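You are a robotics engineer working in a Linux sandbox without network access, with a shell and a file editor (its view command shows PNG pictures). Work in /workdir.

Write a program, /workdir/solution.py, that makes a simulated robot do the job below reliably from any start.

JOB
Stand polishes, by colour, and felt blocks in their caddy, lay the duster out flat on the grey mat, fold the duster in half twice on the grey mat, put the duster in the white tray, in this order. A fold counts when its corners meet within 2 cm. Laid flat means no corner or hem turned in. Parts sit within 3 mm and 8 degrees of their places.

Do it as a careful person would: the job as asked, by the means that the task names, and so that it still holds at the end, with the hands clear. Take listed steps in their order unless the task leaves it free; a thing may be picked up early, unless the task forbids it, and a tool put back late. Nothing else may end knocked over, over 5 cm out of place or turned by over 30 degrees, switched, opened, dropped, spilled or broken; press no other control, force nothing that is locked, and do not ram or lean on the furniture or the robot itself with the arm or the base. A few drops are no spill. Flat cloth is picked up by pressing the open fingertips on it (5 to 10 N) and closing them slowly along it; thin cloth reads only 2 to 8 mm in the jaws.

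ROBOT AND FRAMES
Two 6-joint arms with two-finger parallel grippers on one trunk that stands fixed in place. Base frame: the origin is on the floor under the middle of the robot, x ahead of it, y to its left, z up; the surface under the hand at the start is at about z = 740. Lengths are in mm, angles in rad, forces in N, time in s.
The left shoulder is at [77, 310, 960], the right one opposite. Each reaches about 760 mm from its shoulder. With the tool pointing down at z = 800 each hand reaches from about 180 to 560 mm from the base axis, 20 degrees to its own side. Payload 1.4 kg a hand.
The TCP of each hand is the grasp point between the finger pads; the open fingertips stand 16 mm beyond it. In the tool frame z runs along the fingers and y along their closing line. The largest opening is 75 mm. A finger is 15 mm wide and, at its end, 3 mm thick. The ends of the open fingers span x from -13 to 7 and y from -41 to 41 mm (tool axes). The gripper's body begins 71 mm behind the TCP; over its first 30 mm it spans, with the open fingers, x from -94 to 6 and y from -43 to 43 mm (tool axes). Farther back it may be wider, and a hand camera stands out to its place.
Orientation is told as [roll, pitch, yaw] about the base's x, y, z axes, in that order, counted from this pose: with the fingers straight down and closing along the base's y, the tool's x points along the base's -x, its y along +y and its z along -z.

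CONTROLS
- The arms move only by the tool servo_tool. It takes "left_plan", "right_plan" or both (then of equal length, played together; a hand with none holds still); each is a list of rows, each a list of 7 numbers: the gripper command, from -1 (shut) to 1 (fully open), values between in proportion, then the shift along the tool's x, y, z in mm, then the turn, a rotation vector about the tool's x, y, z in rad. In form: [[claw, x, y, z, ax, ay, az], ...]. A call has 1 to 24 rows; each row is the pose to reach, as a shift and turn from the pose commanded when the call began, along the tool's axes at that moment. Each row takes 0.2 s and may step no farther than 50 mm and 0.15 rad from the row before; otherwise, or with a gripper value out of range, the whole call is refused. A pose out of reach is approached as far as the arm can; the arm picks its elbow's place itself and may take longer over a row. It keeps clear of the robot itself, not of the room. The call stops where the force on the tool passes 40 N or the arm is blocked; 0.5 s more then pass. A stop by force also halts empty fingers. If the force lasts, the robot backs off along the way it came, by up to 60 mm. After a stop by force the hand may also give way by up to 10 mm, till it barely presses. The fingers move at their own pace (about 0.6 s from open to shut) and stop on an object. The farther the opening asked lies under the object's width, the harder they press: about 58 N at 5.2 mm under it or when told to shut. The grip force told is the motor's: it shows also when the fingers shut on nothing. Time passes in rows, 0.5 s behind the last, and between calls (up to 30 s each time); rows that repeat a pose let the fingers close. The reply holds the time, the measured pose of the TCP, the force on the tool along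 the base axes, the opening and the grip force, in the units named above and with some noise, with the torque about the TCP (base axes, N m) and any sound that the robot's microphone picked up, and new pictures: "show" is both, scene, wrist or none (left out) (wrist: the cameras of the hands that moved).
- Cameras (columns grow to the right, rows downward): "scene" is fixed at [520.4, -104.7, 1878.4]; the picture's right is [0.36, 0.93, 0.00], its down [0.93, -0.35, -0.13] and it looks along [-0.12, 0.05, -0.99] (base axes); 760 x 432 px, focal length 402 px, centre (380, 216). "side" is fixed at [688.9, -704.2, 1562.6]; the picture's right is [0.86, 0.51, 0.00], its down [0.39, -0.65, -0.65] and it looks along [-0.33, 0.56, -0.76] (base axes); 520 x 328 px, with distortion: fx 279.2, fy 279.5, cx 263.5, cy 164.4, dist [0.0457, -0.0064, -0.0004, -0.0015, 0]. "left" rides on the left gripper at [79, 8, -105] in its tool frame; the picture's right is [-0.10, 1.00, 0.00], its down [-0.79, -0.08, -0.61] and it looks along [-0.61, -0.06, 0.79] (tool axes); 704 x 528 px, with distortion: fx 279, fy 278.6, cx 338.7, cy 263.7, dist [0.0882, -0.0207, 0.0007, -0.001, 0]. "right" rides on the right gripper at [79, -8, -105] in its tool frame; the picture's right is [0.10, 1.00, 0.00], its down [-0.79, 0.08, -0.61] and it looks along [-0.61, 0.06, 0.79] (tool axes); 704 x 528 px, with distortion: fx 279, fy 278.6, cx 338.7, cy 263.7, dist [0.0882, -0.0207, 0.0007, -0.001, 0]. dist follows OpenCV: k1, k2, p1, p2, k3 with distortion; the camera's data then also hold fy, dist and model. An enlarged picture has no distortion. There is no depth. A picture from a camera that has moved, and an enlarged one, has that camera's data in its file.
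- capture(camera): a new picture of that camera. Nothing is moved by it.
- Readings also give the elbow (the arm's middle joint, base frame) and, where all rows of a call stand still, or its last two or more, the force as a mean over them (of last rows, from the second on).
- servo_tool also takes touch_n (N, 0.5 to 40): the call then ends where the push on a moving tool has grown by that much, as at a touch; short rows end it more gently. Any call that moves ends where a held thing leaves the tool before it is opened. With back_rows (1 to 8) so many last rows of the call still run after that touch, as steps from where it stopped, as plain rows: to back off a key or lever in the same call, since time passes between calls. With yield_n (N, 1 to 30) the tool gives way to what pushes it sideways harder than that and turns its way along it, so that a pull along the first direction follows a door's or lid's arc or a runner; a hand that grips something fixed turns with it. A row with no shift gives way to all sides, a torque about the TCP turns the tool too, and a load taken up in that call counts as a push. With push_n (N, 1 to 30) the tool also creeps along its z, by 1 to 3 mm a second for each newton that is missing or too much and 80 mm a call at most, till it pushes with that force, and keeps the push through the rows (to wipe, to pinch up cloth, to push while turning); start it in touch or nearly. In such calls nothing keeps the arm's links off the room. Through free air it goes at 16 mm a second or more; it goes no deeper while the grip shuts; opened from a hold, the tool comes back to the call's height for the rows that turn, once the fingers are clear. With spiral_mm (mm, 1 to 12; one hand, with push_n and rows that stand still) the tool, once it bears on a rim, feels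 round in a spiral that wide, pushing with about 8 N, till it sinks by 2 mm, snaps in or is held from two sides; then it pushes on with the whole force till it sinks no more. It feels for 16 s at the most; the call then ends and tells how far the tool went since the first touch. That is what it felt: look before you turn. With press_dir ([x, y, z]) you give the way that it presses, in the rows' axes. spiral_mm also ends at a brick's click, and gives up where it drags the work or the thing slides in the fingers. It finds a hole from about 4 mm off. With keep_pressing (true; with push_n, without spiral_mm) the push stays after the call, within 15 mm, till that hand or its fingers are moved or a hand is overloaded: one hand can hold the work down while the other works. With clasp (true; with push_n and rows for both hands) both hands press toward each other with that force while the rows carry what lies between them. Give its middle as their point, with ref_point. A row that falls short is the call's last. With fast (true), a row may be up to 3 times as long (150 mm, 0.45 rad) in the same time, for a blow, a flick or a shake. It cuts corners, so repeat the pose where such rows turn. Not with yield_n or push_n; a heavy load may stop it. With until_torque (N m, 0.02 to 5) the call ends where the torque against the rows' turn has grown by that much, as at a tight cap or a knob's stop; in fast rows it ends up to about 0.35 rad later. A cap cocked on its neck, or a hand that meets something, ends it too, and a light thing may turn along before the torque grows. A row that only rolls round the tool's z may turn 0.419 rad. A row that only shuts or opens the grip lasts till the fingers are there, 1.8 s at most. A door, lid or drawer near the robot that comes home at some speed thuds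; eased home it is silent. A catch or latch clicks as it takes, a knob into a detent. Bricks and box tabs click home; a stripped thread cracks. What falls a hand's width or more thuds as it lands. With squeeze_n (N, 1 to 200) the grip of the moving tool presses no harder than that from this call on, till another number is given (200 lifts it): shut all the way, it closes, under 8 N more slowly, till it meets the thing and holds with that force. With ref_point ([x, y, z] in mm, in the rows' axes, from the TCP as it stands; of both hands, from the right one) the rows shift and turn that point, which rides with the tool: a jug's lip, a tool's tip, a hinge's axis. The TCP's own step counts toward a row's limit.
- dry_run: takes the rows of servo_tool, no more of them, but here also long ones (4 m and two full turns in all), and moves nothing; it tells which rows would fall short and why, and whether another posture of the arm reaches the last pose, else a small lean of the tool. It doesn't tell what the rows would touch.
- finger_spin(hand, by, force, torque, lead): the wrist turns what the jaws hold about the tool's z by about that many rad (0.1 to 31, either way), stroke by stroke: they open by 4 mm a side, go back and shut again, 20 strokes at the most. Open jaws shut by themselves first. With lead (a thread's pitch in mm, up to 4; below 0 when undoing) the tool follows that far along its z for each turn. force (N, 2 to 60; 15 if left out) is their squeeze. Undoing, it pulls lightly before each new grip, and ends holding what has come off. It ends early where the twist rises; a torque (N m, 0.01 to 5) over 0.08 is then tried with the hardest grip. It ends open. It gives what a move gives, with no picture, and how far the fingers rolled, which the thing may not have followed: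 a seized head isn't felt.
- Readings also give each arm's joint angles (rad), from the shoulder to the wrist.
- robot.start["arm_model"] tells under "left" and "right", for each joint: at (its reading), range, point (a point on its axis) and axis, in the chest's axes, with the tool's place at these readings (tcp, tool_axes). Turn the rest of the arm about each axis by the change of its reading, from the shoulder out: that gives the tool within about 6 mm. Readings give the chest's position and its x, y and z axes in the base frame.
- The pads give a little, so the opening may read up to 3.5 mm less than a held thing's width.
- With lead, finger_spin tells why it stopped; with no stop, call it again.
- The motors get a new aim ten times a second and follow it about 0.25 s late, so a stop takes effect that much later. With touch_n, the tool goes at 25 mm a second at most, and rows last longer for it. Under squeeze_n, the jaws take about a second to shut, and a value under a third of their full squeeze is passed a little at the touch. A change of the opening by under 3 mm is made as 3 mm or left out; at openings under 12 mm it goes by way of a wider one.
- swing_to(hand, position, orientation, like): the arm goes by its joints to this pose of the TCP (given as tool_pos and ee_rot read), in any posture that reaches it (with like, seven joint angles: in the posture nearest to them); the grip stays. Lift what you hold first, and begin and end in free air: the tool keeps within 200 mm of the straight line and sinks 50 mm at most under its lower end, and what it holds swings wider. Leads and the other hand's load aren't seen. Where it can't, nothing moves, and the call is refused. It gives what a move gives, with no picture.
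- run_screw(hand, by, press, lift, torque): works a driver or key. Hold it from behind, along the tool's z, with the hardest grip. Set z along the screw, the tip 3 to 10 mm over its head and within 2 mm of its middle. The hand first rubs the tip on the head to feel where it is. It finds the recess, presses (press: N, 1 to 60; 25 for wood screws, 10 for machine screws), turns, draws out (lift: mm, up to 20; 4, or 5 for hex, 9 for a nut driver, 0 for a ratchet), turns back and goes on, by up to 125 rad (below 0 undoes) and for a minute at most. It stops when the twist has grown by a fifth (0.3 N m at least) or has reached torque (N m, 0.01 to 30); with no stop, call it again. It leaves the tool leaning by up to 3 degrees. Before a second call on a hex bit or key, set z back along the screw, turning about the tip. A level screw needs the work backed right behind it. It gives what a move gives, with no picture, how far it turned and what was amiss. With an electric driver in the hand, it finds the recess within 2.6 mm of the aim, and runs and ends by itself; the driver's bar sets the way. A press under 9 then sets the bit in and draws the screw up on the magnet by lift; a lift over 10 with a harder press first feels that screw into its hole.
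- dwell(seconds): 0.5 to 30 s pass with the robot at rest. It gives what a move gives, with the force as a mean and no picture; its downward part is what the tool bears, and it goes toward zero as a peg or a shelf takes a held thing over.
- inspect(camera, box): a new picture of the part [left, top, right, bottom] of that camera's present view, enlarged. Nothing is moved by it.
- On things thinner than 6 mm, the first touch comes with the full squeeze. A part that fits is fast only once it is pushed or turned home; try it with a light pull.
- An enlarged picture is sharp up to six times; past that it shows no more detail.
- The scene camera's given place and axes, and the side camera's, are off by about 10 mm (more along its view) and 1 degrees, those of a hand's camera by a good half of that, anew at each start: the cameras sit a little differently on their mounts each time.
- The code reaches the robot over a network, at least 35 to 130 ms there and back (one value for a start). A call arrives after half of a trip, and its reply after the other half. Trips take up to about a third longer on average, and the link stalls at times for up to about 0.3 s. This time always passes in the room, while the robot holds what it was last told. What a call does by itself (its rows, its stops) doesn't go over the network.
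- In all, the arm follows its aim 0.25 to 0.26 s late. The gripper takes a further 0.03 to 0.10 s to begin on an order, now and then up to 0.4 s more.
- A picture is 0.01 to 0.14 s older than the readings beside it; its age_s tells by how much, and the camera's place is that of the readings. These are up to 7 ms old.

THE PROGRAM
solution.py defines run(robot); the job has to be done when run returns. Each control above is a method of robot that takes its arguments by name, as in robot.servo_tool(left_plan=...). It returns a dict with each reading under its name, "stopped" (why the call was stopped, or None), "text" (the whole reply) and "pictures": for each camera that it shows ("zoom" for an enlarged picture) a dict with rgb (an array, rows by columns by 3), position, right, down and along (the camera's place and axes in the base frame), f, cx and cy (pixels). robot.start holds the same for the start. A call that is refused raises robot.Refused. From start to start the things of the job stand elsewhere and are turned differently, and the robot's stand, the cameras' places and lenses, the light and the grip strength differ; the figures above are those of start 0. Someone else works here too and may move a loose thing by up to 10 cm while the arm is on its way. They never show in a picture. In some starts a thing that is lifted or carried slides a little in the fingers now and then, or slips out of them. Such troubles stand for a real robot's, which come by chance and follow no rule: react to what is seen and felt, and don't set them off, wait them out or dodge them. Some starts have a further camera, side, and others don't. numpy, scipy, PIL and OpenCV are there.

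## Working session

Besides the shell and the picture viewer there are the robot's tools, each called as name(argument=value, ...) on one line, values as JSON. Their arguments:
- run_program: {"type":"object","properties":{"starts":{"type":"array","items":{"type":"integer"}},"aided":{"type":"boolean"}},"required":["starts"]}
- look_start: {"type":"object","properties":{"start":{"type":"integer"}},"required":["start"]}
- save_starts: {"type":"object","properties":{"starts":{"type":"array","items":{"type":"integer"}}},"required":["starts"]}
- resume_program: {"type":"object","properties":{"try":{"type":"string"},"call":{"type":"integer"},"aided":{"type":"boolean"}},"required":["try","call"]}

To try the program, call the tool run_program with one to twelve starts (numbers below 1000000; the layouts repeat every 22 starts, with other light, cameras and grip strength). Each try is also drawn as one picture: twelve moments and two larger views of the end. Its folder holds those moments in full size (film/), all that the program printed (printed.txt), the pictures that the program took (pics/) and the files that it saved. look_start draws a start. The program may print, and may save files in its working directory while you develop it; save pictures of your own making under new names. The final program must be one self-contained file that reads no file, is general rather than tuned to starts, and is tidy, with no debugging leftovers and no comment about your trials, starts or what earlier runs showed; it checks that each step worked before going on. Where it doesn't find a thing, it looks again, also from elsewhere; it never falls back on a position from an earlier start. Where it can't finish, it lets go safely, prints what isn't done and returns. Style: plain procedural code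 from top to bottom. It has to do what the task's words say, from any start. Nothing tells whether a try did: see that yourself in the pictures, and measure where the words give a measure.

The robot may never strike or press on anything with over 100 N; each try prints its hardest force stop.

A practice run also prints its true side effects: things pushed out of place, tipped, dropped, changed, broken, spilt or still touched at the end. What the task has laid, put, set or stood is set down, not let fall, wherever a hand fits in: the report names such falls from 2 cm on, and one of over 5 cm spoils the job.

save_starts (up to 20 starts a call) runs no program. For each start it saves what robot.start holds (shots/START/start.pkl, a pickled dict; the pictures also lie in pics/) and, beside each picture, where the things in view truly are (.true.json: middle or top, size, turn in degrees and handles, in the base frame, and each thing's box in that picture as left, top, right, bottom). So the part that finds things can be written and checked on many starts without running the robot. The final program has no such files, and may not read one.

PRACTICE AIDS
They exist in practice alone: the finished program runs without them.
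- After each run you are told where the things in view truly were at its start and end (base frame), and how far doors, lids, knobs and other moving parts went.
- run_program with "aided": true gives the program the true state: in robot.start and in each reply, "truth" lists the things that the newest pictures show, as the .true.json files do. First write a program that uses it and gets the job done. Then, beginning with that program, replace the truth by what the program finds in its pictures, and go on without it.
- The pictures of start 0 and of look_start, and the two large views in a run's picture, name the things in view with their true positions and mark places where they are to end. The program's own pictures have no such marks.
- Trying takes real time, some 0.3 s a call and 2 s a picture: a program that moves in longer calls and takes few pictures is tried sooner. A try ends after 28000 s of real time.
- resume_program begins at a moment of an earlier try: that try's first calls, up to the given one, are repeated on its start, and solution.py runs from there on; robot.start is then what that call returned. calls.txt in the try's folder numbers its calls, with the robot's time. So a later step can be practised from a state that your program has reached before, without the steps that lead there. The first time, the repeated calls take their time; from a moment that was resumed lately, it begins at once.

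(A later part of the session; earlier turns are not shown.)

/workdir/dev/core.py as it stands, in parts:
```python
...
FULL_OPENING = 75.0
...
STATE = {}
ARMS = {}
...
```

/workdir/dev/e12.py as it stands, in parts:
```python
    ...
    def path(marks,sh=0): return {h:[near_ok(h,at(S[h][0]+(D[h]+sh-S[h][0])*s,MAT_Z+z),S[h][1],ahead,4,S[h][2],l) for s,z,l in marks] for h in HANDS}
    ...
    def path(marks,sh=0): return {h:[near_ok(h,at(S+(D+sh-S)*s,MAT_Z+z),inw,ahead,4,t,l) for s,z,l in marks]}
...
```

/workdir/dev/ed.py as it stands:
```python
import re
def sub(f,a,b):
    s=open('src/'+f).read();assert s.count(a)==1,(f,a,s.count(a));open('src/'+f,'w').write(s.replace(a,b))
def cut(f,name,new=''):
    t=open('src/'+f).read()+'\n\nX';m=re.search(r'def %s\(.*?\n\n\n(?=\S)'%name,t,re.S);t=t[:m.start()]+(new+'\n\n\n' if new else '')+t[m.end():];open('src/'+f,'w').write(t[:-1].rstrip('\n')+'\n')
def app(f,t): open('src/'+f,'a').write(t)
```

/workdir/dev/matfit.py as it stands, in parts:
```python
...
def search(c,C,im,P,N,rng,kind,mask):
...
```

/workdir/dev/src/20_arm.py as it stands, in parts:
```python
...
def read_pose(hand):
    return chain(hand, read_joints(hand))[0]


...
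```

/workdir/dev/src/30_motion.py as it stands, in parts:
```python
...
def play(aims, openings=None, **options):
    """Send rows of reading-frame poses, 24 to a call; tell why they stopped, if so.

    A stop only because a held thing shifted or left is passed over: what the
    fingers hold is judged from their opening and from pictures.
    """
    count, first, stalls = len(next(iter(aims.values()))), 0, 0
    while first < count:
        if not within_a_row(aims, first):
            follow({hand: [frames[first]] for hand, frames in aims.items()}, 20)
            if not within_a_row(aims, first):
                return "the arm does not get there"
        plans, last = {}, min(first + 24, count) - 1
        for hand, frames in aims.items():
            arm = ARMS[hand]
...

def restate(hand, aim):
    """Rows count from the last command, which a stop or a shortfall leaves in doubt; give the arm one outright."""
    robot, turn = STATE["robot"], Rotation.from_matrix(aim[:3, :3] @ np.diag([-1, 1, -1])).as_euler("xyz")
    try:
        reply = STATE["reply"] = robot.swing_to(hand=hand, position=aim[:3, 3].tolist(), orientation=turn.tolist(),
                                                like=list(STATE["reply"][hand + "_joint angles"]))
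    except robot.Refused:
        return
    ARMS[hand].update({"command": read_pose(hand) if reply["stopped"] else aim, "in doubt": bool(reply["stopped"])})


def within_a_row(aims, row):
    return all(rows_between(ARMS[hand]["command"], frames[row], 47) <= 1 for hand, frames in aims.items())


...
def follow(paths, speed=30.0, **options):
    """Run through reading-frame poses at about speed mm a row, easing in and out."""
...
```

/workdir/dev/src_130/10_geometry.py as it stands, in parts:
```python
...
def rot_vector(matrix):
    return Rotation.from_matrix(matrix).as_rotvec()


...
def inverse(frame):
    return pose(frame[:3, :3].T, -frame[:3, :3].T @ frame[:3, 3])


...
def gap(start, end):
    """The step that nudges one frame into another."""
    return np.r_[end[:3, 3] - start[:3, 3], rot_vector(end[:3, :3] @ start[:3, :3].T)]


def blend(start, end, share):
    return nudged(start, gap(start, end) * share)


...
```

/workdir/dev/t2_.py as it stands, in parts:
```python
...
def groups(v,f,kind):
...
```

```bash
cd /workdir/dev; cat src/80_folding.py; grep -n "astray\|fell_short\|in doubt" src/*.py
```

```text
# ---------------------------------------------------------------- folding

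FOLD_OPENING = 46.0


def spans(view, tool):
    """How far the duster reaches to the left and to the right of fingers that stand on its edge."""
    frame = flat_pose(apply(tool, tip_point(1)), 0, yaw_of(tool))
    plan = from_above(view, yellowness(log_colours(view)), apply(frame, plan_grid((16, -185), (36, 186), CLOTH_Z, 1.0)))[0]
    bare = plan < np.percentile(plan, [4, 65]) @ [0.7, 0.3]
    return np.array([75 + np.median(bare[:, 185 + 75 * way::way].argmax(1)) for way in (1, -1)])


def took_evenly(cloth, hand, tool, slack):
    """Whether a hand holds a ridge that it drew in from both sides; a low hand camera cannot tell."""
    if not has_cloth(hand):
        return False
    if apply(tool @ ARMS[hand]["mount"], [0, 0, 0])[2] < MAT_Z + 65:
        return True
    taken = spans(cloth["view"], tool) - spans(hand_view(hand), where(hand))
    log_taken(cloth, {hand: taken})
    return 5 - 1.5 * slack < taken.min() and taken.max() < 26 + slack


def lay_over(cloth, paths, opening, forces, attempt, slack, thinnest=1.0):
    """Pinch the middles of two edges and carry them along their paths; undo the pinch if it is poor.

    `thinnest` is the least opening at which the right hand holds every layer.
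    """
    tools = {hand: path[0] for hand, path in paths.items()}
    if not come_over(cloth, tools, opening):
        return False
    take_ridge(tools, opening, forces, attempt)
    log_thin([])
    if not thinnest < width("right") < 6.5 or not all(took_evenly(cloth, hand, tool, slack) for hand, tool in tools.items()):
        spread_ridge(tools, 68)
        withdraw(*tools)
        return False
    move({hand: path[1:] for hand, path in paths.items()}, 16)
    log_down()
    return True


def fold_once(cloth, attempt):
    """Pinch both ends of the middle line, let the halves hang together and lay them down.

    The half whose hem bulges goes beneath, so that it shows along the open side and
    can be pinched there for the second fold. Gives the side that is open (1 near,
    -1 far), or None if a hand had no room or got no good hold.
    """
    sides = cloth["sides"]
    way = 1 if bulges(sides[1]).mean() > bulges(sides[3]).mean() else -1
    across = unit(cloth["corners"][2:].mean(0) - cloth["corners"][:2].mean(0))
    trailing = way * left_of(across)
    shift = STATE["mat"][:2, 3] + [TUNE["e1"] if way > 0 else -125, 0] - cloth["middle"]
    descent = [(230, 163), (215, 143), (175, 128), (115, 98), (60, 53), (25, 23), (0, 10)]
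    for stretch in (1.0, 0.9, 0.8):
        paths = {}
        for hand, side in (("right", sides[0]), ("left", sides[2])):
            inward = -SIDE[hand] * across
            start = middle_of(side)[0] + (9 + 3 * (attempt % 3)) * inward + TUNE["o1"] * (hand == "right") * left_of(across)
            down = [at(start + shift + trailing * stretch * left, MAT_Z + high) for left, high in descent]
            up = [at(start, 800), at(start, 860), (at(start, 905) + down[0]) / 2]
            paths[hand] = [nearest_workable(hand, at(start, CLOTH_Z), heading(inward), 0.35, FOLD_OPENING),
                           *(nearest_workable(hand, spot, heading(inward), 0.35, 30, trailing, lean)
                             for spot, lean in zip(up + down, [0.1] * 3 + [TUNE["l1"]] * 7))]
        if whole(paths):
            forces = dict.fromkeys(HANDS, PINCH_FORCE + 1.5 * (attempt % 3))
            if not lay_over(cloth, paths, 42 + 5 * min(attempt, 2), forces, attempt, 2 * attempt):
                return None
            let_go(*HANDS)
            return way
    make_room()
    return None


def slide_strip(cloth, way, along, turn):
    """Turn the once-folded duster under a fingertip at either end, and bring it to the middle of the mat."""
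    middle = STATE["mat"][:2, 3]
    shift = np.array([np.clip(445, middle[0] - 15, middle[0] + 20), np.clip(-10, middle[1] - 95, middle[1] + 95)]) - cloth["middle"]
    choices = []
    for hand in HANDS:
        lever = SIDE[hand] * (112 * along - way * 50 * left_of(along))
        spots = [cloth["middle"] + shift * [min(1, 2.5 * part), part ** 3] + rot(UP * turn * part)[:2, :2] @ lever
                 for part in np.linspace(0, 1, 9)]
        paths = [(swing, sliding_path(hand, spots, swing)) for swing in (0, 0.4, -0.4, 0.8, -0.8, 1.2)]
        choices.append([(swing, path) for swing, path in paths if whole({hand: path})])

    def merit(pair):
        apart = min(gap_between_arms({hand: path[k] for hand, (_, path) in zip(HANDS, pair)}, 0) for k in (6, 8))
        return min(apart, 70) - 12 * sum(abs(swing) for swing, _ in pair)

    if not all(choices):
        raise Unfinished("the folded duster lies out of reach")
    stroke({hand: path for hand, (_, path) in zip(HANDS, max(itertools.product(*choices), key=merit))})


def turn_strip(cloth, way):
    """Slide the once-folded duster round by a quarter turn, its open side to the right."""
    along = direction(np.pi / 2)
    for _ in range(4):
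        axis = np.linalg.svd(cloth["outline"] - cloth["outline"].mean(0), full_matrices=False)[2][0]
        along = axis * np.sign(axis @ along)
        turn = wrapped((way + 1) * np.pi / 2 - heading(along), 2 * np.pi)
        log_turn(turn, cloth)
        if abs(turn) < 0.25 and on_mat(cloth["outline"], -8):
            return
        slide_strip(cloth, way, along, turn)
        along, cloth = direction(heading(along) + 0.6 * turn), see_duster()
    raise Unfinished("the folded duster could not be turned on the mat")


def draw_hand(hand, shift):
    """Shift a hand by a level distance, against whatever drags on it."""
    aim = shifted(read_pose(hand), at(shift, 0))
    follow({hand: [shifted(ARMS[hand]["command"], at(shift, 0))]}, 6)
    settle({hand: aim}, 1.5, 2)


def corner_step(outline, ahead):
    """The layer's corner that stands out on the open side, and how far the foremost corner lies ahead and left of it."""
    axes = np.c_[ahead, left_of(ahead)]
    straggler = outline[(outline @ axes @ [0.25, -1]).argmax()]
    steps = (outline[np.linalg.norm(outline - straggler, axis=1) < 65] - straggler) @ axes
    return straggler, steps[(steps @ [1, -0.45]).argmax()]


def even_corners(ahead):
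    """An outer layer bellies at the crease and falls short. Pin its corner and draw the held crease back."""
    for attempt in range(3):
        straggler, step = corner_step(see_duster()["outline"], ahead)
        log_step(step, straggler)
        spot = at(straggler - 9 * ahead + 4 * left_of(ahead), CLOTH_Z)
        pins = (nearest_workable("left", spot, heading(ahead) - turn, 0.6) for turn in (1.57, 1.3, 1.0, 0.7))
        pin = next((pin for pin in pins if pin is not None), None)
        if np.linalg.norm(step) < 12 or step.min() < 4 or pin is None or attempt == 2:
            return
        if attempt == 0:
            set_jaws({"left": 30}, 4)
            aside = shifted(where("left"), UP * 45)
            move({"left": [aside]}, 15)
            set_jaws({"left": 0})
        aside = shifted(aside, at(ahead * 70 * (attempt == 0), 0))
        move({"left": [aside, shifted(pin, UP * 45)]}, 25)
        press_down({"left": pin}, {"left": 6})
        draw_hand("right", -ahead * min(8 + step.mean(), 36))
        log_pull(0)
        move({"left": [shifted(pin, UP * 45), aside]}, 20)


def fold_again(cloth, attempt):
    """Pinch the strip at the middle of its open side and of its crease, let it hang and lay it toward the robot.

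    The way down is shallow, so that the hanging ends trail and are drawn out straight.
    """
    sides, middle = cloth["sides"], STATE["mat"][:2, 3]
    ahead = unit(sides[0][-1] - sides[0][0])
    shift = np.array([max(middle[0] - 130, 335) - cloth["middle"][0], max(0, middle[1] - 65 - cloth["middle"][1])])
    descent = [(300, 168), (300, 150), (150, 120), (80, 95), (35, 60), (10, 30), (0, 11)]
    for stretch in (1.0, 0.9, 0.8):
        paths = {}
        for hand, side, depth, along, tilt, last_lean in (("left", sides[2], TUNE["ci"], TUNE["ol"], 0.7, TUNE["ll"]),
                                                          ("right", sides[0], TUNE["oi"], TUNE["or"], TUNE["tr"], TUNE["lr"])):
            inward = -SIDE[hand] * left_of(ahead)
            start = middle_of(side)[0] + (depth + 2 * min(attempt, 2)) * inward + along * ahead
            down = [at(start + shift + ahead * stretch * left, MAT_Z + high) for left, high in descent]
            up = [at(start, 795), at(start + 20 * ahead, 850)]
            paths[hand] = [nearest_workable(hand, at(start, CLOTH_Z + (hand == "left")), heading(inward), tilt, FOLD_OPENING),
                           *(nearest_workable(hand, spot, heading(inward), tilt, 0, ahead, lean)
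                             for spot, lean in zip(up + down, [0, 0.1, 0.2] + [last_lean] * 6))]
        if whole(paths):
            forces = {"left": TUNE["fl"], "right": TUNE["fr"] + min(attempt, 2)}
            if not lay_over(cloth, paths, FOLD_OPENING, forces, attempt, 5 + 3 * attempt, 2.55 - 0.15 * attempt):
                return False
            even_corners(ahead)
            let_go(*HANDS)
            return True
    raise Unfinished("the folded duster lies out of reach")


def is_folded(cloth, length, breadth):
    """Whether the outline is a well filled rectangle of about this size."""
    size = np.sort(cv2.minAreaRect(cloth["outline"].astype(np.float32))[1])[::-1]
    return np.abs(size - [length, breadth]).max() < 28 and cloth["area"] > 0.8 * size.prod()


def make_first_fold():
    """Lay the duster out and fold it in half; a poor pinch is undone, and the duster smoothed again."""
    for attempt in range(8):
        cloth = lay_out()
        way = fold_once(cloth, attempt)
        if way:
            cloth = see_duster()
            if not is_folded(cloth, DUSTER_SIZE, DUSTER_SIZE / 2):
                raise Unfinished("the first fold is askew")
            return turn_strip(cloth, way)
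    raise Unfinished("the hands get no even hold of the duster")


def make_second_fold():
    """Smooth the strip toward both ends and fold it in half; a poor pinch is undone and tried again."""
    for attempt in range(6):
        pull_sides(see_duster(), 1)
        if fold_again(see_duster(), attempt):
            if not is_folded(see_duster(), DUSTER_SIZE / 2, DUSTER_SIZE / 2):
                raise Unfinished("the second fold is askew")
            return
    raise Unfinished("the hands get no even hold of the folded duster")


TUNE = {"e1": 50, "l1": 0.7, "ci": 8, "oi": 10, "ol": -1.5, "or": 0, "ll": 0.3, "lr": 0.6, "o1": 1.5, "fl": 9, "fr": 7, "tr": 0.3}
src/20_arm.py:24:        "in doubt": False,
src/30_motion.py:28:            fell_short = re.search(hand + r" hand out of reach.*row %d\b" % (last - first + 1), reply["text"])
src/30_motion.py:30:            astray = lag > 60 and frames[last][2, 3] > BENCH_Z
src/30_motion.py:31:            ARMS[hand]["command"] = read_pose(hand) if stop or fell_short or astray else frames[last]
src/30_motion.py:32:            ARMS[hand]["in doubt"] |= bool(stop or astray or hand + " hand out of reach" in reply["text"])
src/30_motion.py:44:    """Rows count from the last command, which a stop or a shortfall leaves in doubt; give the arm one outright."""
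src/30_motion.py:51:    ARMS[hand].update({"command": read_pose(hand) if reply["stopped"] else aim, "in doubt": bool(reply["stopped"])})
src/30_motion.py:126:        if ARMS[hand]["in doubt"] and where(hand)[2, 3] > 925:
src/75_duster_handling.py:46:            if ARMS[hand]["in doubt"]:
```

```bash
cd /workdir; ls -dt */ | head -5; grep -rhoE "(left|right) hand out of reach[^\n]{0,260}" --include=calls.txt --include=printed.txt . 2>/dev/null | sed -E 's/[0-9]+\.[0-9]+/N/g; s/[0-9]+/K/g' | sort | uniq -c | sort -rn | head -20
```

```text
runs/
dev/
out/
shots/
pics/
      1 right hand out of reach, approached as far as the arm ca
      1 left hand out of reach, approached as far as the arm ca
```

```bash
cd /workdir/dev; sed -n 25,110p src/75_duster_handling.py; cat src/90_run.py
```

```text
    return None


def whole(paths):
    """Whether every hand has a pose for every step."""
    return all(path is not None and all(tool is not None for tool in path) for path in paths.values())


def hover(tools, opening):
    """Bring hands over their places from their own sides, the fingers set."""
    set_jaws({hand: opening for hand in tools})
    apart = 25 * (len(tools) - 1)
    for height, aside in ((900, 2 * apart), (815, 0.6 * apart)):
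        travel({hand: raised(hand, shifted(tool, [0, SIDE[hand] * aside, 0]), height) for hand, tool in tools.items()})


def press_down(tools, forces):
    """Set fingertips down on cloth from just above, and press."""
    stop = move({hand: [shifted(tool, UP * 12)] for hand, tool in tools.items()}, 20)
    if not stop and "out of reach" not in STATE["reply"]["text"]:
        for hand in tools:
            if ARMS[hand]["in doubt"]:
                restate(hand, read_pose(hand))
                move({hand: [shifted(tools[hand], UP * 12)]}, 20)
    settle({hand: reading_for(hand, shifted(tool, UP * 12)) for hand, tool in tools.items()}, 1.5, 2)
    follow({hand: [reading_for(hand, tool), pressing(hand, tool, forces[hand])] for hand, tool in tools.items()}, 8)


def has_cloth(hand):
    return 1.0 < width(hand) < 18


def levelled(hand, tool, leeway):
    """The tool rolled against the slant that the pressing hand shows beyond a leeway, so that both fingertips bear."""
    slant = where(hand)[2, 1] - tool[2, 1]
    log_slant(hand, slant)
    excess = np.clip(slant - np.clip(slant, -leeway, leeway), -0.07, 0.07)
    return leaned(tool, apply(tool, tip_point(1)), unit(tool[:2, 1]), -excess)


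def take_ridge(tools, opening, forces, attempt):
    """Press, shut the fingers slowly while the push eases, and lift the ridge between them a little."""
    press_down(tools, forces)
    aims = {hand: levelled(hand, tool, 0 if attempt else 0.025) for hand, tool in tools.items()}
    follow({hand: [pressing(hand, aim, forces[hand])] for hand, aim in aims.items()}, 8)
    shares = np.r_[np.linspace(0, 1, int(opening / 4.5) + 1)[1:], 1, 1]
    play({hand: [pressing(hand, aim, forces[hand] * (1 - 0.35 * share)) for share in shares] for hand, aim in aims.items()},
         {hand: opening * (1 - shares) for hand in tools})
    move({hand: [shifted(tool, UP * 15)] for hand, tool in tools.items()}, 10)


def spread_ridge(tools, opening):
    """Undo a pinch: press lightly, open the fingers along the cloth and lift them off."""
    follow({hand: [pressing(hand, tool, PINCH_FORCE)] for hand, tool in tools.items()}, 8)
    set_jaws({hand: opening for hand in tools}, int(opening / 7))
    move({hand: [shifted(tool, UP * 22)] for hand, tool in tools.items()}, 12)


def come_over(cloth, tools, opening):
    """Bring the hands over the duster; withdraw them again if it has moved meanwhile."""
    hover(tools, opening)
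    if has_moved(cloth):
        withdraw(*tools)
        return False
    return True


def pinch(cloth, tools, opening):
    """Pinch the duster up with each hand, trying again where one gets none; else all withdraw."""
    if not come_over(cloth, tools, opening):
        return False
    empty = tools
    for attempt, (deeper, force) in enumerate([(0, PINCH_FORCE), (5, PINCH_FORCE + 3), (9, PINCH_FORCE)]):
        empty = {hand: shifted(tools[hand], at(direction(yaw_of(tools[hand])) * deeper, 0)) for hand in empty}
        take_ridge(empty, opening, dict.fromkeys(empty, force), attempt)
        log_pinch(empty)
        empty = [hand for hand in tools if not has_cloth(hand)]
        if not empty:
            return True
        spread_ridge({hand: tools[hand] for hand in empty}, opening)
    spread_ridge(tools, opening)
    withdraw(*tools)
    return False


def let_go(*hands, opening=30):


# ---------------------------------------------------------------- the job

def calibrate():
    for hand in HANDS:
        set_up_arm(hand)
    park(*HANDS)
    calibrate_scene_camera()
    for hand in HANDS:
        calibrate_arm(hand)
    centre_frame()


def let_go_safely():
    """Lower whatever a hand still holds till it touches, open the fingers and fold the arms back."""
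    for hand in HANDS:
        if 1 < width(hand) < 70 and ARMS[hand]["opening"] < width(hand):
            tool = where(hand)
            move({hand: [shifted(tool, UP * (MAT_Z + TIP_REACH + 8 - tool[2, 3]))]}, 8, touch_n=10)
            set_jaws({hand: min(width(hand) + 20, FULL_OPENING)}, 4)
            withdraw(hand)
    park(*HANDS)


def run(robot):
    STATE.clear()
    STATE.update(robot=robot, reply=robot.start)
    steps = [("find the mat", calibrate),
             ("stand the polishes and felt blocks in the caddy", stock_caddy),
             ("lay the duster out and fold it in half", make_first_fold),
             ("fold it in half again", make_second_fold),
             ("put it in the tray", put_in_tray)]
    for done, (_, step) in enumerate(steps):
        try:
            step()
        except (Unfinished, robot.Refused) as trouble:
            print(f"Stopped: {trouble}. Not done: {'; '.join(name for name, _ in steps[done:])}.")
            let_go_safely()
            return
    print("Done: the caddy is stocked and the duster lies in the tray, folded twice.")
```

```bash
cd /workdir; grep -rhE "hand out of reach" runs/13[5-8]* 2>/dev/null | cut -c1-600 | head -8
cd dev; cat > /tmp/e.py <<'EOF'
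import sys; sys.path.insert(0,'/workdir/dev')
from ed import *
f='src/30_motion.py'
s=open(f).read()
a=s.index('    count, first, stalls = len(')
b=s.index('def restate(')
new='''    count, first, stalls, short = len(next(iter(aims.values()))), 0, 0, None
    while first < count:
        if not within_a_row(aims, first):
            if not short:
                follow({hand: [frames[first]] for hand, frames in aims.items()}, 20)
            if not within_a_row(aims, first):
                return "the arm does not get there"
        plans, last = {}, min(first + 24, count) - 1
        for hand, frames in aims.items():
            arm = ARMS[hand]
            jaws = openings[hand] if openings else [arm["opening"]] * count
            steps = [inverse(arm["command"]) @ frame for frame in frames[first:last + 1]]
            plans[hand + "_plan"] = [
                [float(np.clip(2 * jaw / FULL_OPENING - 1, -1, 1)), *step[:3, 3].round(3).tolist(),
                 *rot_vector(step[:3, :3]).round(5).tolist()] for jaw, step in zip(jaws[first:], steps)]
        reply = STATE["reply"] = STATE["robot"].servo_tool(**plans, **options)
        stop, short = reply["stopped"], re.search(r"hand out of reach.*?row (\\d+)", reply["text"])
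        row = re.search(r"row (\\d+)", stop or "") or short
        last = min(last, first + int(row.group(1)) - 1) if row else last
        for hand, frames in aims.items():
            ARMS[hand]["command"] = read_pose(hand) if stop else approached(hand, frames[last], reply["text"])
            ARMS[hand]["in doubt"] |= bool(stop or short)
            if openings:
                ARMS[hand]["opening"] = openings[hand][last]
        stalled = stop and "was blocked;" in stop and not options
        stalls += bool(stalled)
        if stop and "left the tool" not in stop and not (stalled and stalls < 2):
            return stop
        first = last + 1
    return None


def approached(hand, aim, text):
    """The pose that stands commanded after a row toward aim, which may have fallen short."""
    if hand + " hand out of reach" not in text:
        return aim
    short = re.search(hand + r" hand out of reach.*?short by ([\\d.]+) mm and ([\\d.]+) rad", text)
    lag = np.linalg.norm(gap(aim, read_pose(hand)).reshape(2, 3), axis=1) + [0.1, 0.01]
    return blend(aim, read_pose(hand), min(1, (np.array(short.groups(), float) / lag).max()) if short else 1)


'''
open(f,'w').write(s[:a]+new+s[b:])
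EOF
python3 /tmp/e.py; sed -i 's|    A stop only because a held thing shifted or left is passed over: what the|    A row that falls short ends a call; the rest go on from there. A stop\n    only because a held thing shifted or left is passed over: what the|' src/30_motion.py; sed -n 1,14p src/30_motion.py; python3 mk.py; grep -n "def gap\|def blend" -A6 src/10_geometry.py
```

```text
[65 593] call 65 servo_tool stopped:  [] ["right hand out of reach, approached as far as the arm can: row 1 (row 1: the arm can't take that pose from this posture; short by 0.0 mm and 0.052 rad)"] [] 
[399 684] call 399 servo_tool stopped:  [] ["right hand out of reach, approached as far as the arm can: row 6 (row 6: the arm can't take that pose from this posture; short by 14.0 mm and 0.0 rad)"] [] 
[400 687] call 400 servo_tool stopped:  [] ['right hand out of reach, approached as far as the arm can: row 11 (row 11: joint 4 at its end (1 is at the shoulder); short by 10.0 mm and 0.017 rad)'] [] 
[204 328] call 204 servo_tool stopped:  [] ['right hand out of reach, approached as far as the arm can: row 11 (row 11: the arm is stretched; short by 6.0 mm and 0.0 rad)'] [] 
[206 331] call 206 servo_tool stopped:  [] ['right hand out of reach, approached as far as the arm can: row 2 (row 2: the arm is stretched; short by 11.0 mm and 0.0 rad)'] [] 
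[197 320] call 197 servo_tool stopped:  [] ['right hand out of reach, approached as far as the arm can: row 2 (row 2: the arm would meet the other arm; short by 23.0 mm and 0.0 rad)'] [] 
[199 322] call 199 servo_tool stopped:  [] ['right hand out of reach, approached as far as the arm can: row 5 (row 5: the arm would meet the other arm; short by 15.0 mm and 0.0 rad)'] [] 
[201 323] call 201 servo_tool stopped:  [] ['right hand out of reach, approached as far as the arm can: row 1 (row 1: the arm would meet the other arm; short by 8.0 mm and 0.0 rad)'] [] 
# ---------------------------------------------------------------- motion

def play(aims, openings=None, **options):
    """Send rows of reading-frame poses, 24 to a call; tell why they stopped, if so.

    A row that falls short ends a call; the rest go on from there. A stop
    only because a held thing shifted or left is passed over: what the
    fingers hold is judged from their opening and from pictures.
    """
    count, first, stalls, short = len(next(iter(aims.values()))), 0, 0, None
    while first < count:
        if not within_a_row(aims, first):
            if not short:
                follow({hand: [frames[first]] for hand, frames in aims.items()}, 20)
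2326 lines; dup set() unused [] undefined set()
38:def gap(start, end):
39-    """The step that nudges one frame into another."""
40-    return np.r_[end[:3, 3] - start[:3, 3], rot_vector(end[:3, :3] @ start[:3, :3].T)]
41-
42-
43:def blend(start, end, share):
44-    return nudged(start, gap(start, end) * share)
45-
46-
47-def wrapped(angle, period=2 * np.pi):
48-    return (angle + period / 2) % period - period / 2
49-
```

run_program(starts=[400,401,402,403,404,405,406,407,408,409,410,411])

```text
start 400: the program ran to its end; ended at 969 s after 535 calls; force stops 0; side effects: none; picture: runs/139_start400/film.png
truly, at the start (base frame, mm): polish caddy middle [496.0, 389.0, 757.0], turned -81.0 degrees; coarse polish middle [300.0, 326.0, 786.0], turned 17.0 degrees; medium polish middle [386.0, 318.0, 786.0], turned -26.0 degrees; fine polish middle [346.0, 387.0, 786.0], turned 40.0 degrees; felt block middle [290.0, 466.0, 772.0], turned -96.0 degrees; felt block middle [268.0, 257.0, 772.0], turned 26.0 degrees; duster middle [347.0, -395.0, 741.0], its own corners [[200.0, -229.0, 741.0], [187.0, -530.0, 726.0], [485.0, -554.0, 741.0], [503.0, -253.0, 742.0]], 100% lying open; grey mat top [425.0, 20.0, 742.0], turned -90.0 degrees; white tray top [621.0, -333.0, 744.0], turned -93.0 degrees; tray middle [621.0, -333.0, 752.0], turned -93.0 degrees
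truly, at the end (base frame, mm): polish caddy middle [495.0, 389.0, 757.0], turned -82.0 degrees; coarse polish middle [482.0, 479.0, 794.0], turned 41.0 degrees; medium polish middle [489.0, 428.0, 794.0], turned -2.0 degrees; fine polish middle [496.0, 376.0, 794.0], turned -57.0 degrees; felt block middle [509.0, 291.0, 780.0], turned -82.0 degrees; felt block middle [503.0, 330.0, 780.0], turned 98.0 degrees; duster middle [381.0, 97.0, 750.0], its own corners [[318.0, 267.0, 741.0], [274.0, 48.0, 743.0], [521.0, 81.0, 754.0], [360.0, 39.0, 745.0]], 38% lying open; grey mat top [425.0, 20.0, 742.0], turned -90.0 degrees; white tray top [621.0, -333.0, 744.0], turned -93.0 degrees
Stopped: the duster will not lie flat. Not done: lay the duster out and fold it in half; fold it in half again; put it in the tray.

start 401: the program ran to its end; ended at 821 s after 469 calls; force stops 0; side effects: none; picture: runs/139_start401/film.png
truly, at the start (base frame, mm): polish caddy middle [496.0, 501.0, 757.0], turned -97.0 degrees; coarse polish middle [398.0, 559.0, 786.0], turned 70.0 degrees; medium polish middle [373.0, 433.0, 786.0], turned 101.0 degrees; fine polish middle [336.0, 500.0, 786.0], turned -142.0 degrees; felt block middle [281.0, 608.0, 772.0], turned -58.0 degrees; felt block middle [265.0, 412.0, 772.0], turned -84.0 degrees; duster middle [357.0, -162.0, 741.0], its own corners [[203.0, -3.0, 741.0], [199.0, -304.0, 741.0], [503.0, -314.0, 741.0], [506.0, -14.0, 744.0]], 100% lying open; grey mat top [425.0, 170.0, 742.0], turned -90.0 degrees; white tray top [615.0, -155.0, 744.0], turned -88.0 degrees; tray middle [615.0, -155.0, 752.0], turned -88.0 degrees
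truly, at the end (base frame, mm): polish caddy middle [495.0, 501.0, 757.0], turned -97.0 degrees; coarse polish middle [507.0, 591.0, 794.0], turned 107.0 degrees; medium polish middle [500.0, 539.0, 794.0], turned 93.0 degrees; fine polish middle [494.0, 487.0, 794.0], turned -89.0 degrees; felt block middle [488.0, 443.0, 780.0], turned -97.0 degrees; felt block middle [483.0, 403.0, 780.0], turned -97.0 degrees; duster middle [614.0, -160.0, 750.0], its own corners [[674.0, -81.0, 745.0], [691.0, -93.0, 748.0], [685.0, -81.0, 745.0], [666.0, -82.0, 747.0]], 26% lying open; grey mat top [425.0, 170.0, 742.0], turned -90.0 degrees; white tray top [615.0, -154.0, 744.0], turned -88.0 degrees
Done: the caddy is stocked and the duster lies in the tray, folded twice.

start 402: the program ran to its end; ended at 714 s after 416 calls; force stops 0; side effects: none; picture: runs/139_start402/film.png
truly, at the start (base frame, mm): polish caddy middle [581.0, 400.0, 757.0], turned -66.0 degrees; coarse polish middle [392.0, 336.0, 786.0], turned -116.0 degrees; medium polish middle [459.0, 255.0, 786.0], turned 37.0 degrees; fine polish middle [301.0, 363.0, 786.0], turned -175.0 degrees; felt block middle [372.0, 416.0, 772.0], turned 16.0 degrees; felt block middle [301.0, 259.0, 772.0], turned -130.0 degrees; duster middle [392.0, -308.0, 740.0], its own corners [[246.0, -142.0, 737.0], [239.0, -443.0, 716.0], [530.0, -468.0, 741.0], [548.0, -166.0, 744.0]], 100% lying open; grey mat top [475.0, 20.0, 742.0], turned -90.0 degrees; white tray top [673.0, -306.0, 744.0], turned -85.0 degrees
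truly, at the end (base frame, mm): polish caddy middle [581.0, 400.0, 757.0], turned -66.0 degrees; coarse polish middle [544.0, 482.0, 794.0], turned -17.0 degrees; medium polish middle [565.0, 436.0, 794.0], turned 46.0 degrees; fine polish middle [585.0, 388.0, 794.0], turned 73.0 degrees; felt block middle [605.0, 345.0, 780.0], turned -66.0 degrees; felt block middle [621.0, 310.0, 780.0], turned -66.0 degrees; duster middle [672.0, -309.0, 749.0], its own corners [[741.0, -230.0, 745.0], [736.0, -232.0, 751.0], [736.0, -228.0, 749.0], [729.0, -233.0, 747.0]], 27% lying open; grey mat top [475.0, 20.0, 742.0], turned -90.0 degrees; white tray top [673.0, -306.0, 744.0], turned -85.0 degrees
Done: the caddy is stocked and the duster lies in the tray, folded twice.

start 403: the program ran to its end; ended at 598 s after 320 calls; force stops 0; side effects: none; picture: runs/139_start403/film.png
truly, at the start (base frame, mm): polish caddy middle [581.0, 479.0, 757.0], turned -109.0 degrees; coarse polish middle [408.0, 454.0, 786.0], turned 50.0 degrees; medium polish middle [449.0, 345.0, 786.0], turned 28.0 degrees; fine polish middle [425.0, 568.0, 786.0], turned 168.0 degrees; felt block middle [321.0, 576.0, 772.0], turned 9.0 degrees; felt block middle [315.0, 399.0, 772.0], turned 22.0 degrees; duster middle [399.0, -238.0, 742.0], its own corners [[263.0, -64.0, 743.0], [237.0, -363.0, 718.0], [529.0, -403.0, 741.0], [562.0, -117.0, 741.0]], 100% lying open; grey mat top [475.0, 120.0, 742.0], turned -90.0 degrees; white tray top [671.0, -224.0, 744.0], turned -64.0 degrees
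truly, at the end (base frame, mm): polish caddy middle [580.0, 479.0, 757.0], turned -109.0 degrees; coarse polish middle [609.0, 565.0, 794.0], turned 47.0 degrees; medium polish middle [449.0, 345.0, 786.0], turned 28.0 degrees; fine polish middle [576.0, 466.0, 794.0], turned 179.0 degrees; felt block middle [562.0, 423.0, 780.0], turned -108.0 degrees; felt block middle [549.0, 385.0, 780.0], turned 71.0 degrees; duster middle [399.0, -238.0, 742.0], its own corners [[263.0, -64.0, 743.0], [237.0, -363.0, 718.0], [529.0, -403.0, 741.0], [562.0, -117.0, 741.0]], 100% lying open; grey mat top [475.0, 120.0, 742.0], turned -90.0 degrees; white tray top [671.0, -224.0, 744.0], turned -64.0 degrees
Stopped: not all of the polishes and felt blocks stand in the caddy. Not done: stand the polishes and felt blocks in the caddy; lay the duster out and fold it in half; fold it in half again; put it in the tray.

start 404: the program ran to its end; ended at 729 s after 410 calls; force stops 0; side effects: none; picture: runs/139_start404/film.png
truly, at the start (base frame, mm): polish caddy middle [497.0, 359.0, 757.0], turned 98.0 degrees; coarse polish middle [328.0, 359.0, 786.0], turned -107.0 degrees; medium polish middle [319.0, 235.0, 786.0], turned 44.0 degrees; fine polish middle [359.0, 516.0, 786.0], turned -120.0 degrees; felt block middle [269.0, 418.0, 772.0], turned -112.0 degrees; felt block middle [320.0, 301.0, 772.0], turned -92.0 degrees; duster middle [349.0, -304.0, 741.0], its own corners [[199.0, -140.0, 740.0], [188.0, -442.0, 733.0], [490.0, -461.0, 741.0], [502.0, -159.0, 745.0]], 100% lying open; grey mat top [425.0, 20.0, 742.0], turned -90.0 degrees; white tray top [638.0, -335.0, 744.0], turned -91.0 degrees
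truly, at the end (base frame, mm): polish caddy middle [497.0, 359.0, 757.0], turned 98.0 degrees; coarse polish middle [509.0, 269.0, 794.0], turned 155.0 degrees; medium polish middle [502.0, 321.0, 794.0], turned 96.0 degrees; fine polish middle [496.0, 372.0, 794.0], turned -67.0 degrees; felt block middle [483.0, 456.0, 780.0], turned -83.0 degrees; felt block middle [488.0, 418.0, 780.0], turned 98.0 degrees; duster middle [637.0, -341.0, 752.0], its own corners [[714.0, -277.0, 745.0], [704.0, -273.0, 750.0], [706.0, -270.0, 748.0], [707.0, -271.0, 747.0]], 26% lying open; grey mat top [425.0, 20.0, 742.0], turned -90.0 degrees; white tray top [638.0, -335.0, 744.0], turned -91.0 degrees
Done: the caddy is stocked and the duster lies in the tray, folded twice.

start 405: the program ran to its end; ended at 729 s after 401 calls; force stops 0; side effects: none; picture: runs/139_start405/film.png
truly, at the start (base frame, mm): polish caddy middle [543.0, 451.0, 757.0], turned -108.0 degrees; coarse polish middle [373.0, 373.0, 786.0], turned -140.0 degrees; medium polish middle [405.0, 307.0, 786.0], turned -84.0 degrees; fine polish middle [308.0, 565.0, 786.0], turned -32.0 degrees; felt block middle [340.0, 494.0, 772.0], turned 58.0 degrees; felt block middle [278.0, 361.0, 772.0], turned 131.0 degrees; duster middle [349.0, -351.0, 741.0], its own corners [[188.0, -199.0, 735.0], [197.0, -501.0, 741.0], [501.0, -496.0, 741.0], [491.0, -195.0, 742.0]], 100% lying open; grey mat top [425.0, 70.0, 742.0], turned -90.0 degrees; white tray top [657.0, -248.0, 744.0], turned -89.0 degrees; tray middle [657.0, -248.0, 752.0], turned -89.0 degrees
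truly, at the end (base frame, mm): polish caddy middle [543.0, 451.0, 757.0], turned -108.0 degrees; coarse polish middle [570.0, 538.0, 794.0], turned -98.0 degrees; medium polish middle [554.0, 489.0, 794.0], turned -42.0 degrees; fine polish middle [539.0, 438.0, 794.0], turned -5.0 degrees; felt block middle [524.0, 396.0, 780.0], turned 72.0 degrees; felt block middle [512.0, 358.0, 780.0], turned -108.0 degrees; duster middle [650.0, -248.0, 751.0], its own corners [[719.0, -180.0, 745.0], [712.0, -168.0, 746.0], [720.0, -168.0, 745.0], [691.0, -164.0, 745.0]], 26% lying open; grey mat top [425.0, 70.0, 742.0], turned -90.0 degrees; white tray top [657.0, -248.0, 744.0], turned -89.0 degrees
Done: the caddy is stocked and the duster lies in the tray, folded twice.

start 406: the program ran to its end; ended at 633 s after 358 calls; force stops 0; side effects: none; picture: runs/139_start406/film.png
truly, at the start (base frame, mm): polish caddy middle [523.0, 510.0, 757.0], turned 108.0 degrees; coarse polish middle [406.0, 521.0, 786.0], turned -124.0 degrees; medium polish middle [302.0, 413.0, 786.0], turned 31.0 degrees; fine polish middle [270.0, 577.0, 786.0], turned -176.0 degrees; felt block middle [363.0, 642.0, 772.0], turned 42.0 degrees; felt block middle [380.0, 422.0, 772.0], turned -103.0 degrees; duster middle [345.0, -246.0, 741.0], its own corners [[189.0, -90.0, 735.0], [191.0, -389.0, 735.0], [493.0, -395.0, 741.0], [492.0, -95.0, 742.0]], 100% lying open; grey mat top [425.0, 170.0, 742.0], turned -90.0 degrees; white tray top [604.0, -192.0, 744.0], turned -94.0 degrees; tray middle [604.0, -192.0, 752.0], turned -94.0 degrees
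truly, at the end (base frame, mm): polish caddy middle [522.0, 510.0, 757.0], turned 109.0 degrees; coarse polish middle [551.0, 423.0, 794.0], turned 148.0 degrees; medium polish middle [534.0, 472.0, 794.0], turned -11.0 degrees; fine polish middle [518.0, 521.0, 794.0], turned -143.0 degrees; felt block middle [492.0, 602.0, 780.0], turned -72.0 degrees; felt block middle [504.0, 566.0, 780.0], turned -71.0 degrees; duster middle [599.0, -193.0, 749.0], its own corners [[687.0, -136.0, 745.0], [679.0, -132.0, 749.0], [678.0, -130.0, 748.0], [675.0, -129.0, 747.0]], 27% lying open; grey mat top [425.0, 170.0, 742.0], turned -90.0 degrees; white tray top [604.0, -192.0, 744.0], turned -94.0 degrees
Done: the caddy is stocked and the duster lies in the tray, folded twice.

start 407: the program ran to its end; ended at 824 s after 468 calls; force stops 0; side effects: none; picture: runs/139_start407/film.png
truly, at the start (base frame, mm): polish caddy middle [552.0, 415.0, 757.0], turned 69.0 degrees; coarse polish middle [384.0, 261.0, 786.0], turned 53.0 degrees; medium polish middle [501.0, 232.0, 786.0], turned 94.0 degrees; fine polish middle [396.0, 328.0, 786.0], turned -80.0 degrees; felt block middle [312.0, 366.0, 772.0], turned 100.0 degrees; felt block middle [329.0, 229.0, 772.0], turned 177.0 degrees; duster middle [390.0, -365.0, 740.0], its own corners [[238.0, -207.0, 728.0], [237.0, -509.0, 727.0], [537.0, -516.0, 741.0], [538.0, -214.0, 744.0]], 100% lying open; grey mat top [475.0, -30.0, 742.0], turned -90.0 degrees; white tray top [663.0, -352.0, 744.0], turned -90.0 degrees
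truly, at the end (base frame, mm): polish caddy middle [552.0, 415.0, 757.0], turned 69.0 degrees; coarse polish middle [520.0, 331.0, 794.0], turned 127.0 degrees; medium polish middle [538.0, 379.0, 794.0], turned 170.0 degrees; fine polish middle [557.0, 428.0, 794.0], turned -14.0 degrees; felt block middle [588.0, 506.0, 780.0], turned 69.0 degrees; felt block middle [574.0, 470.0, 780.0], turned 69.0 degrees; duster middle [663.0, -359.0, 749.0], its own corners [[748.0, -290.0, 745.0], [728.0, -292.0, 750.0], [729.0, -282.0, 748.0], [726.0, -282.0, 746.0]], 27% lying open; grey mat top [475.0, -30.0, 742.0], turned -90.0 degrees; white tray top [663.0, -352.0, 744.0], turned -90.0 degrees
Done: the caddy is stocked and the duster lies in the tray, folded twice.

start 408: the program ran to its end; ended at 1329 s after 745 calls; force stops 0; side effects: none; picture: runs/139_start408/film.png
truly, at the start (base frame, mm): polish caddy middle [548.0, 407.0, 757.0], turned -71.0 degrees; coarse polish middle [391.0, 434.0, 786.0], turned -1.0 degrees; medium polish middle [425.0, 336.0, 786.0], turned -2.0 degrees; fine polish middle [349.0, 525.0, 786.0], turned 107.0 degrees; felt block middle [331.0, 448.0, 772.0], turned -45.0 degrees; felt block middle [317.0, 318.0, 772.0], turned -69.0 degrees; duster middle [405.0, -294.0, 741.0], its own corners [[261.0, -125.0, 741.0], [238.0, -426.0, 735.0], [540.0, -456.0, 741.0], [563.0, -155.0, 742.0]], 100% lying open; grey mat top [475.0, 70.0, 742.0], turned -90.0 degrees; white tray top [688.0, -273.0, 744.0], turned -81.0 degrees
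truly, at the end (base frame, mm): polish caddy middle [547.0, 408.0, 757.0], turned -71.0 degrees; coarse polish middle [518.0, 494.0, 794.0], turned 82.0 degrees; medium polish middle [535.0, 445.0, 794.0], turned 17.0 degrees; fine polish middle [551.0, 395.0, 794.0], turned 6.0 degrees; felt block middle [567.0, 353.0, 780.0], turned 109.0 degrees; felt block middle [580.0, 315.0, 780.0], turned -71.0 degrees; duster middle [690.0, -268.0, 751.0], its own corners [[742.0, -186.0, 745.0], [752.0, -199.0, 750.0], [743.0, -175.0, 745.0], [746.0, -189.0, 746.0]], 27% lying open; grey mat top [475.0, 70.0, 742.0], turned -90.0 degrees; white tray top [688.0, -273.0, 744.0], turned -81.0 degrees
Done: the caddy is stocked and the duster lies in the tray, folded twice.

start 409: the program ran to its end; ended at 776 s after 439 calls; force stops 0; side effects: none; picture: runs/139_start409/film.png
truly, at the start (base frame, mm): polish caddy middle [567.0, 471.0, 757.0], turned -22.0 degrees; coarse polish middle [391.0, 424.0, 786.0], turned -89.0 degrees; medium polish middle [312.0, 363.0, 786.0], turned 55.0 degrees; fine polish middle [367.0, 517.0, 786.0], turned 176.0 degrees; felt block middle [309.0, 620.0, 772.0], turned -163.0 degrees; felt block middle [398.0, 362.0, 772.0], turned -94.0 degrees; duster middle [399.0, -208.0, 741.0], its own corners [[242.0, -52.0, 737.0], [244.0, -354.0, 738.0], [547.0, -358.0, 741.0], [545.0, -56.0, 746.0]], 100% lying open; grey mat top [475.0, 120.0, 742.0], turned -90.0 degrees; white tray top [679.0, -205.0, 744.0], turned -79.0 degrees
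truly, at the end (base frame, mm): polish caddy middle [565.0, 471.0, 757.0], turned -22.0 degrees; coarse polish middle [482.0, 506.0, 794.0], turned -127.0 degrees; medium polish middle [529.0, 486.0, 794.0], turned 17.0 degrees; fine polish middle [577.0, 466.0, 794.0], turned 139.0 degrees; felt block middle [620.0, 449.0, 780.0], turned 157.0 degrees; felt block middle [657.0, 434.0, 780.0], turned 158.0 degrees; duster middle [676.0, -202.0, 748.0], its own corners [[711.0, -110.0, 745.0], [727.0, -114.0, 747.0], [719.0, -103.0, 745.0], [699.0, -108.0, 747.0]], 29% lying open; grey mat top [475.0, 120.0, 742.0], turned -90.0 degrees; white tray top [679.0, -205.0, 744.0], turned -79.0 degrees
Done: the caddy is stocked and the duster lies in the tray, folded twice.

start 410: the program ran to its end; ended at 666 s after 401 calls; force stops 0; side effects: none; picture: runs/139_start410/film.png
truly, at the start (base frame, mm): polish caddy middle [530.0, 410.0, 757.0], turned -67.0 degrees; coarse polish middle [292.0, 392.0, 786.0], turned 133.0 degrees; medium polish middle [372.0, 267.0, 786.0], turned -91.0 degrees; fine polish middle [409.0, 440.0, 786.0], turned 66.0 degrees; felt block middle [311.0, 461.0, 772.0], turned -90.0 degrees; felt block middle [391.0, 322.0, 772.0], turned 77.0 degrees; duster middle [358.0, -376.0, 741.0], its own corners [[195.0, -225.0, 741.0], [207.0, -527.0, 741.0], [511.0, -521.0, 741.0], [499.0, -219.0, 742.0]], 100% lying open; grey mat top [425.0, 20.0, 742.0], turned -90.0 degrees; white tray top [633.0, -304.0, 744.0], turned -93.0 degrees; tray middle [633.0, -304.0, 752.0], turned -93.0 degrees
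truly, at the end (base frame, mm): polish caddy middle [529.0, 411.0, 757.0], turned -67.0 degrees; coarse polish middle [494.0, 495.0, 794.0], turned 156.0 degrees; medium polish middle [514.0, 447.0, 794.0], turned -69.0 degrees; fine polish middle [534.0, 399.0, 794.0], turned -17.0 degrees; felt block middle [567.0, 320.0, 780.0], turned -67.0 degrees; felt block middle [553.0, 356.0, 780.0], turned 113.0 degrees; duster middle [627.0, -312.0, 749.0], its own corners [[711.0, -246.0, 745.0], [700.0, -255.0, 749.0], [699.0, -238.0, 748.0], [695.0, -240.0, 747.0]], 27% lying open; grey mat top [425.0, 20.0, 742.0], turned -90.0 degrees; white tray top [633.0, -304.0, 744.0], turned -93.0 degrees
Done: the caddy is stocked and the duster lies in the tray, folded twice.

start 411: the program ran to its end; ended at 720 s after 419 calls; force stops 0; side effects: none; picture: runs/139_start411/film.png
truly, at the start (base frame, mm): polish caddy middle [541.0, 361.0, 757.0], turned 87.0 degrees; coarse polish middle [432.0, 414.0, 786.0], turned -63.0 degrees; medium polish middle [353.0, 265.0, 786.0], turned 44.0 degrees; fine polish middle [367.0, 396.0, 786.0], turned 45.0 degrees; felt block middle [357.0, 524.0, 772.0], turned 155.0 degrees; felt block middle [280.0, 295.0, 772.0], turned 79.0 degrees; duster middle [352.0, -344.0, 741.0], its own corners [[195.0, -187.0, 740.0], [196.0, -489.0, 740.0], [500.0, -494.0, 741.0], [499.0, -192.0, 742.0]], 100% lying open; grey mat top [425.0, 20.0, 742.0], turned -90.0 degrees; white tray top [654.0, -319.0, 744.0], turned -93.0 degrees
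truly, at the end (base frame, mm): polish caddy middle [540.0, 360.0, 757.0], turned 87.0 degrees; coarse polish middle [536.0, 269.0, 794.0], turned -155.0 degrees; medium polish middle [538.0, 322.0, 794.0], turned 41.0 degrees; fine polish middle [541.0, 373.0, 794.0], turned 102.0 degrees; felt block middle [544.0, 420.0, 780.0], turned -93.0 degrees; felt block middle [546.0, 458.0, 780.0], turned -93.0 degrees; duster middle [649.0, -318.0, 751.0], its own corners [[722.0, -251.0, 745.0], [714.0, -254.0, 750.0], [715.0, -244.0, 749.0], [722.0, -246.0, 747.0]], 25% lying open; grey mat top [425.0, 20.0, 742.0], turned -90.0 degrees; white tray top [654.0, -319.0, 744.0], turned -93.0 degrees
Done: the caddy is stocked and the duster lies in the tray, folded twice.
```

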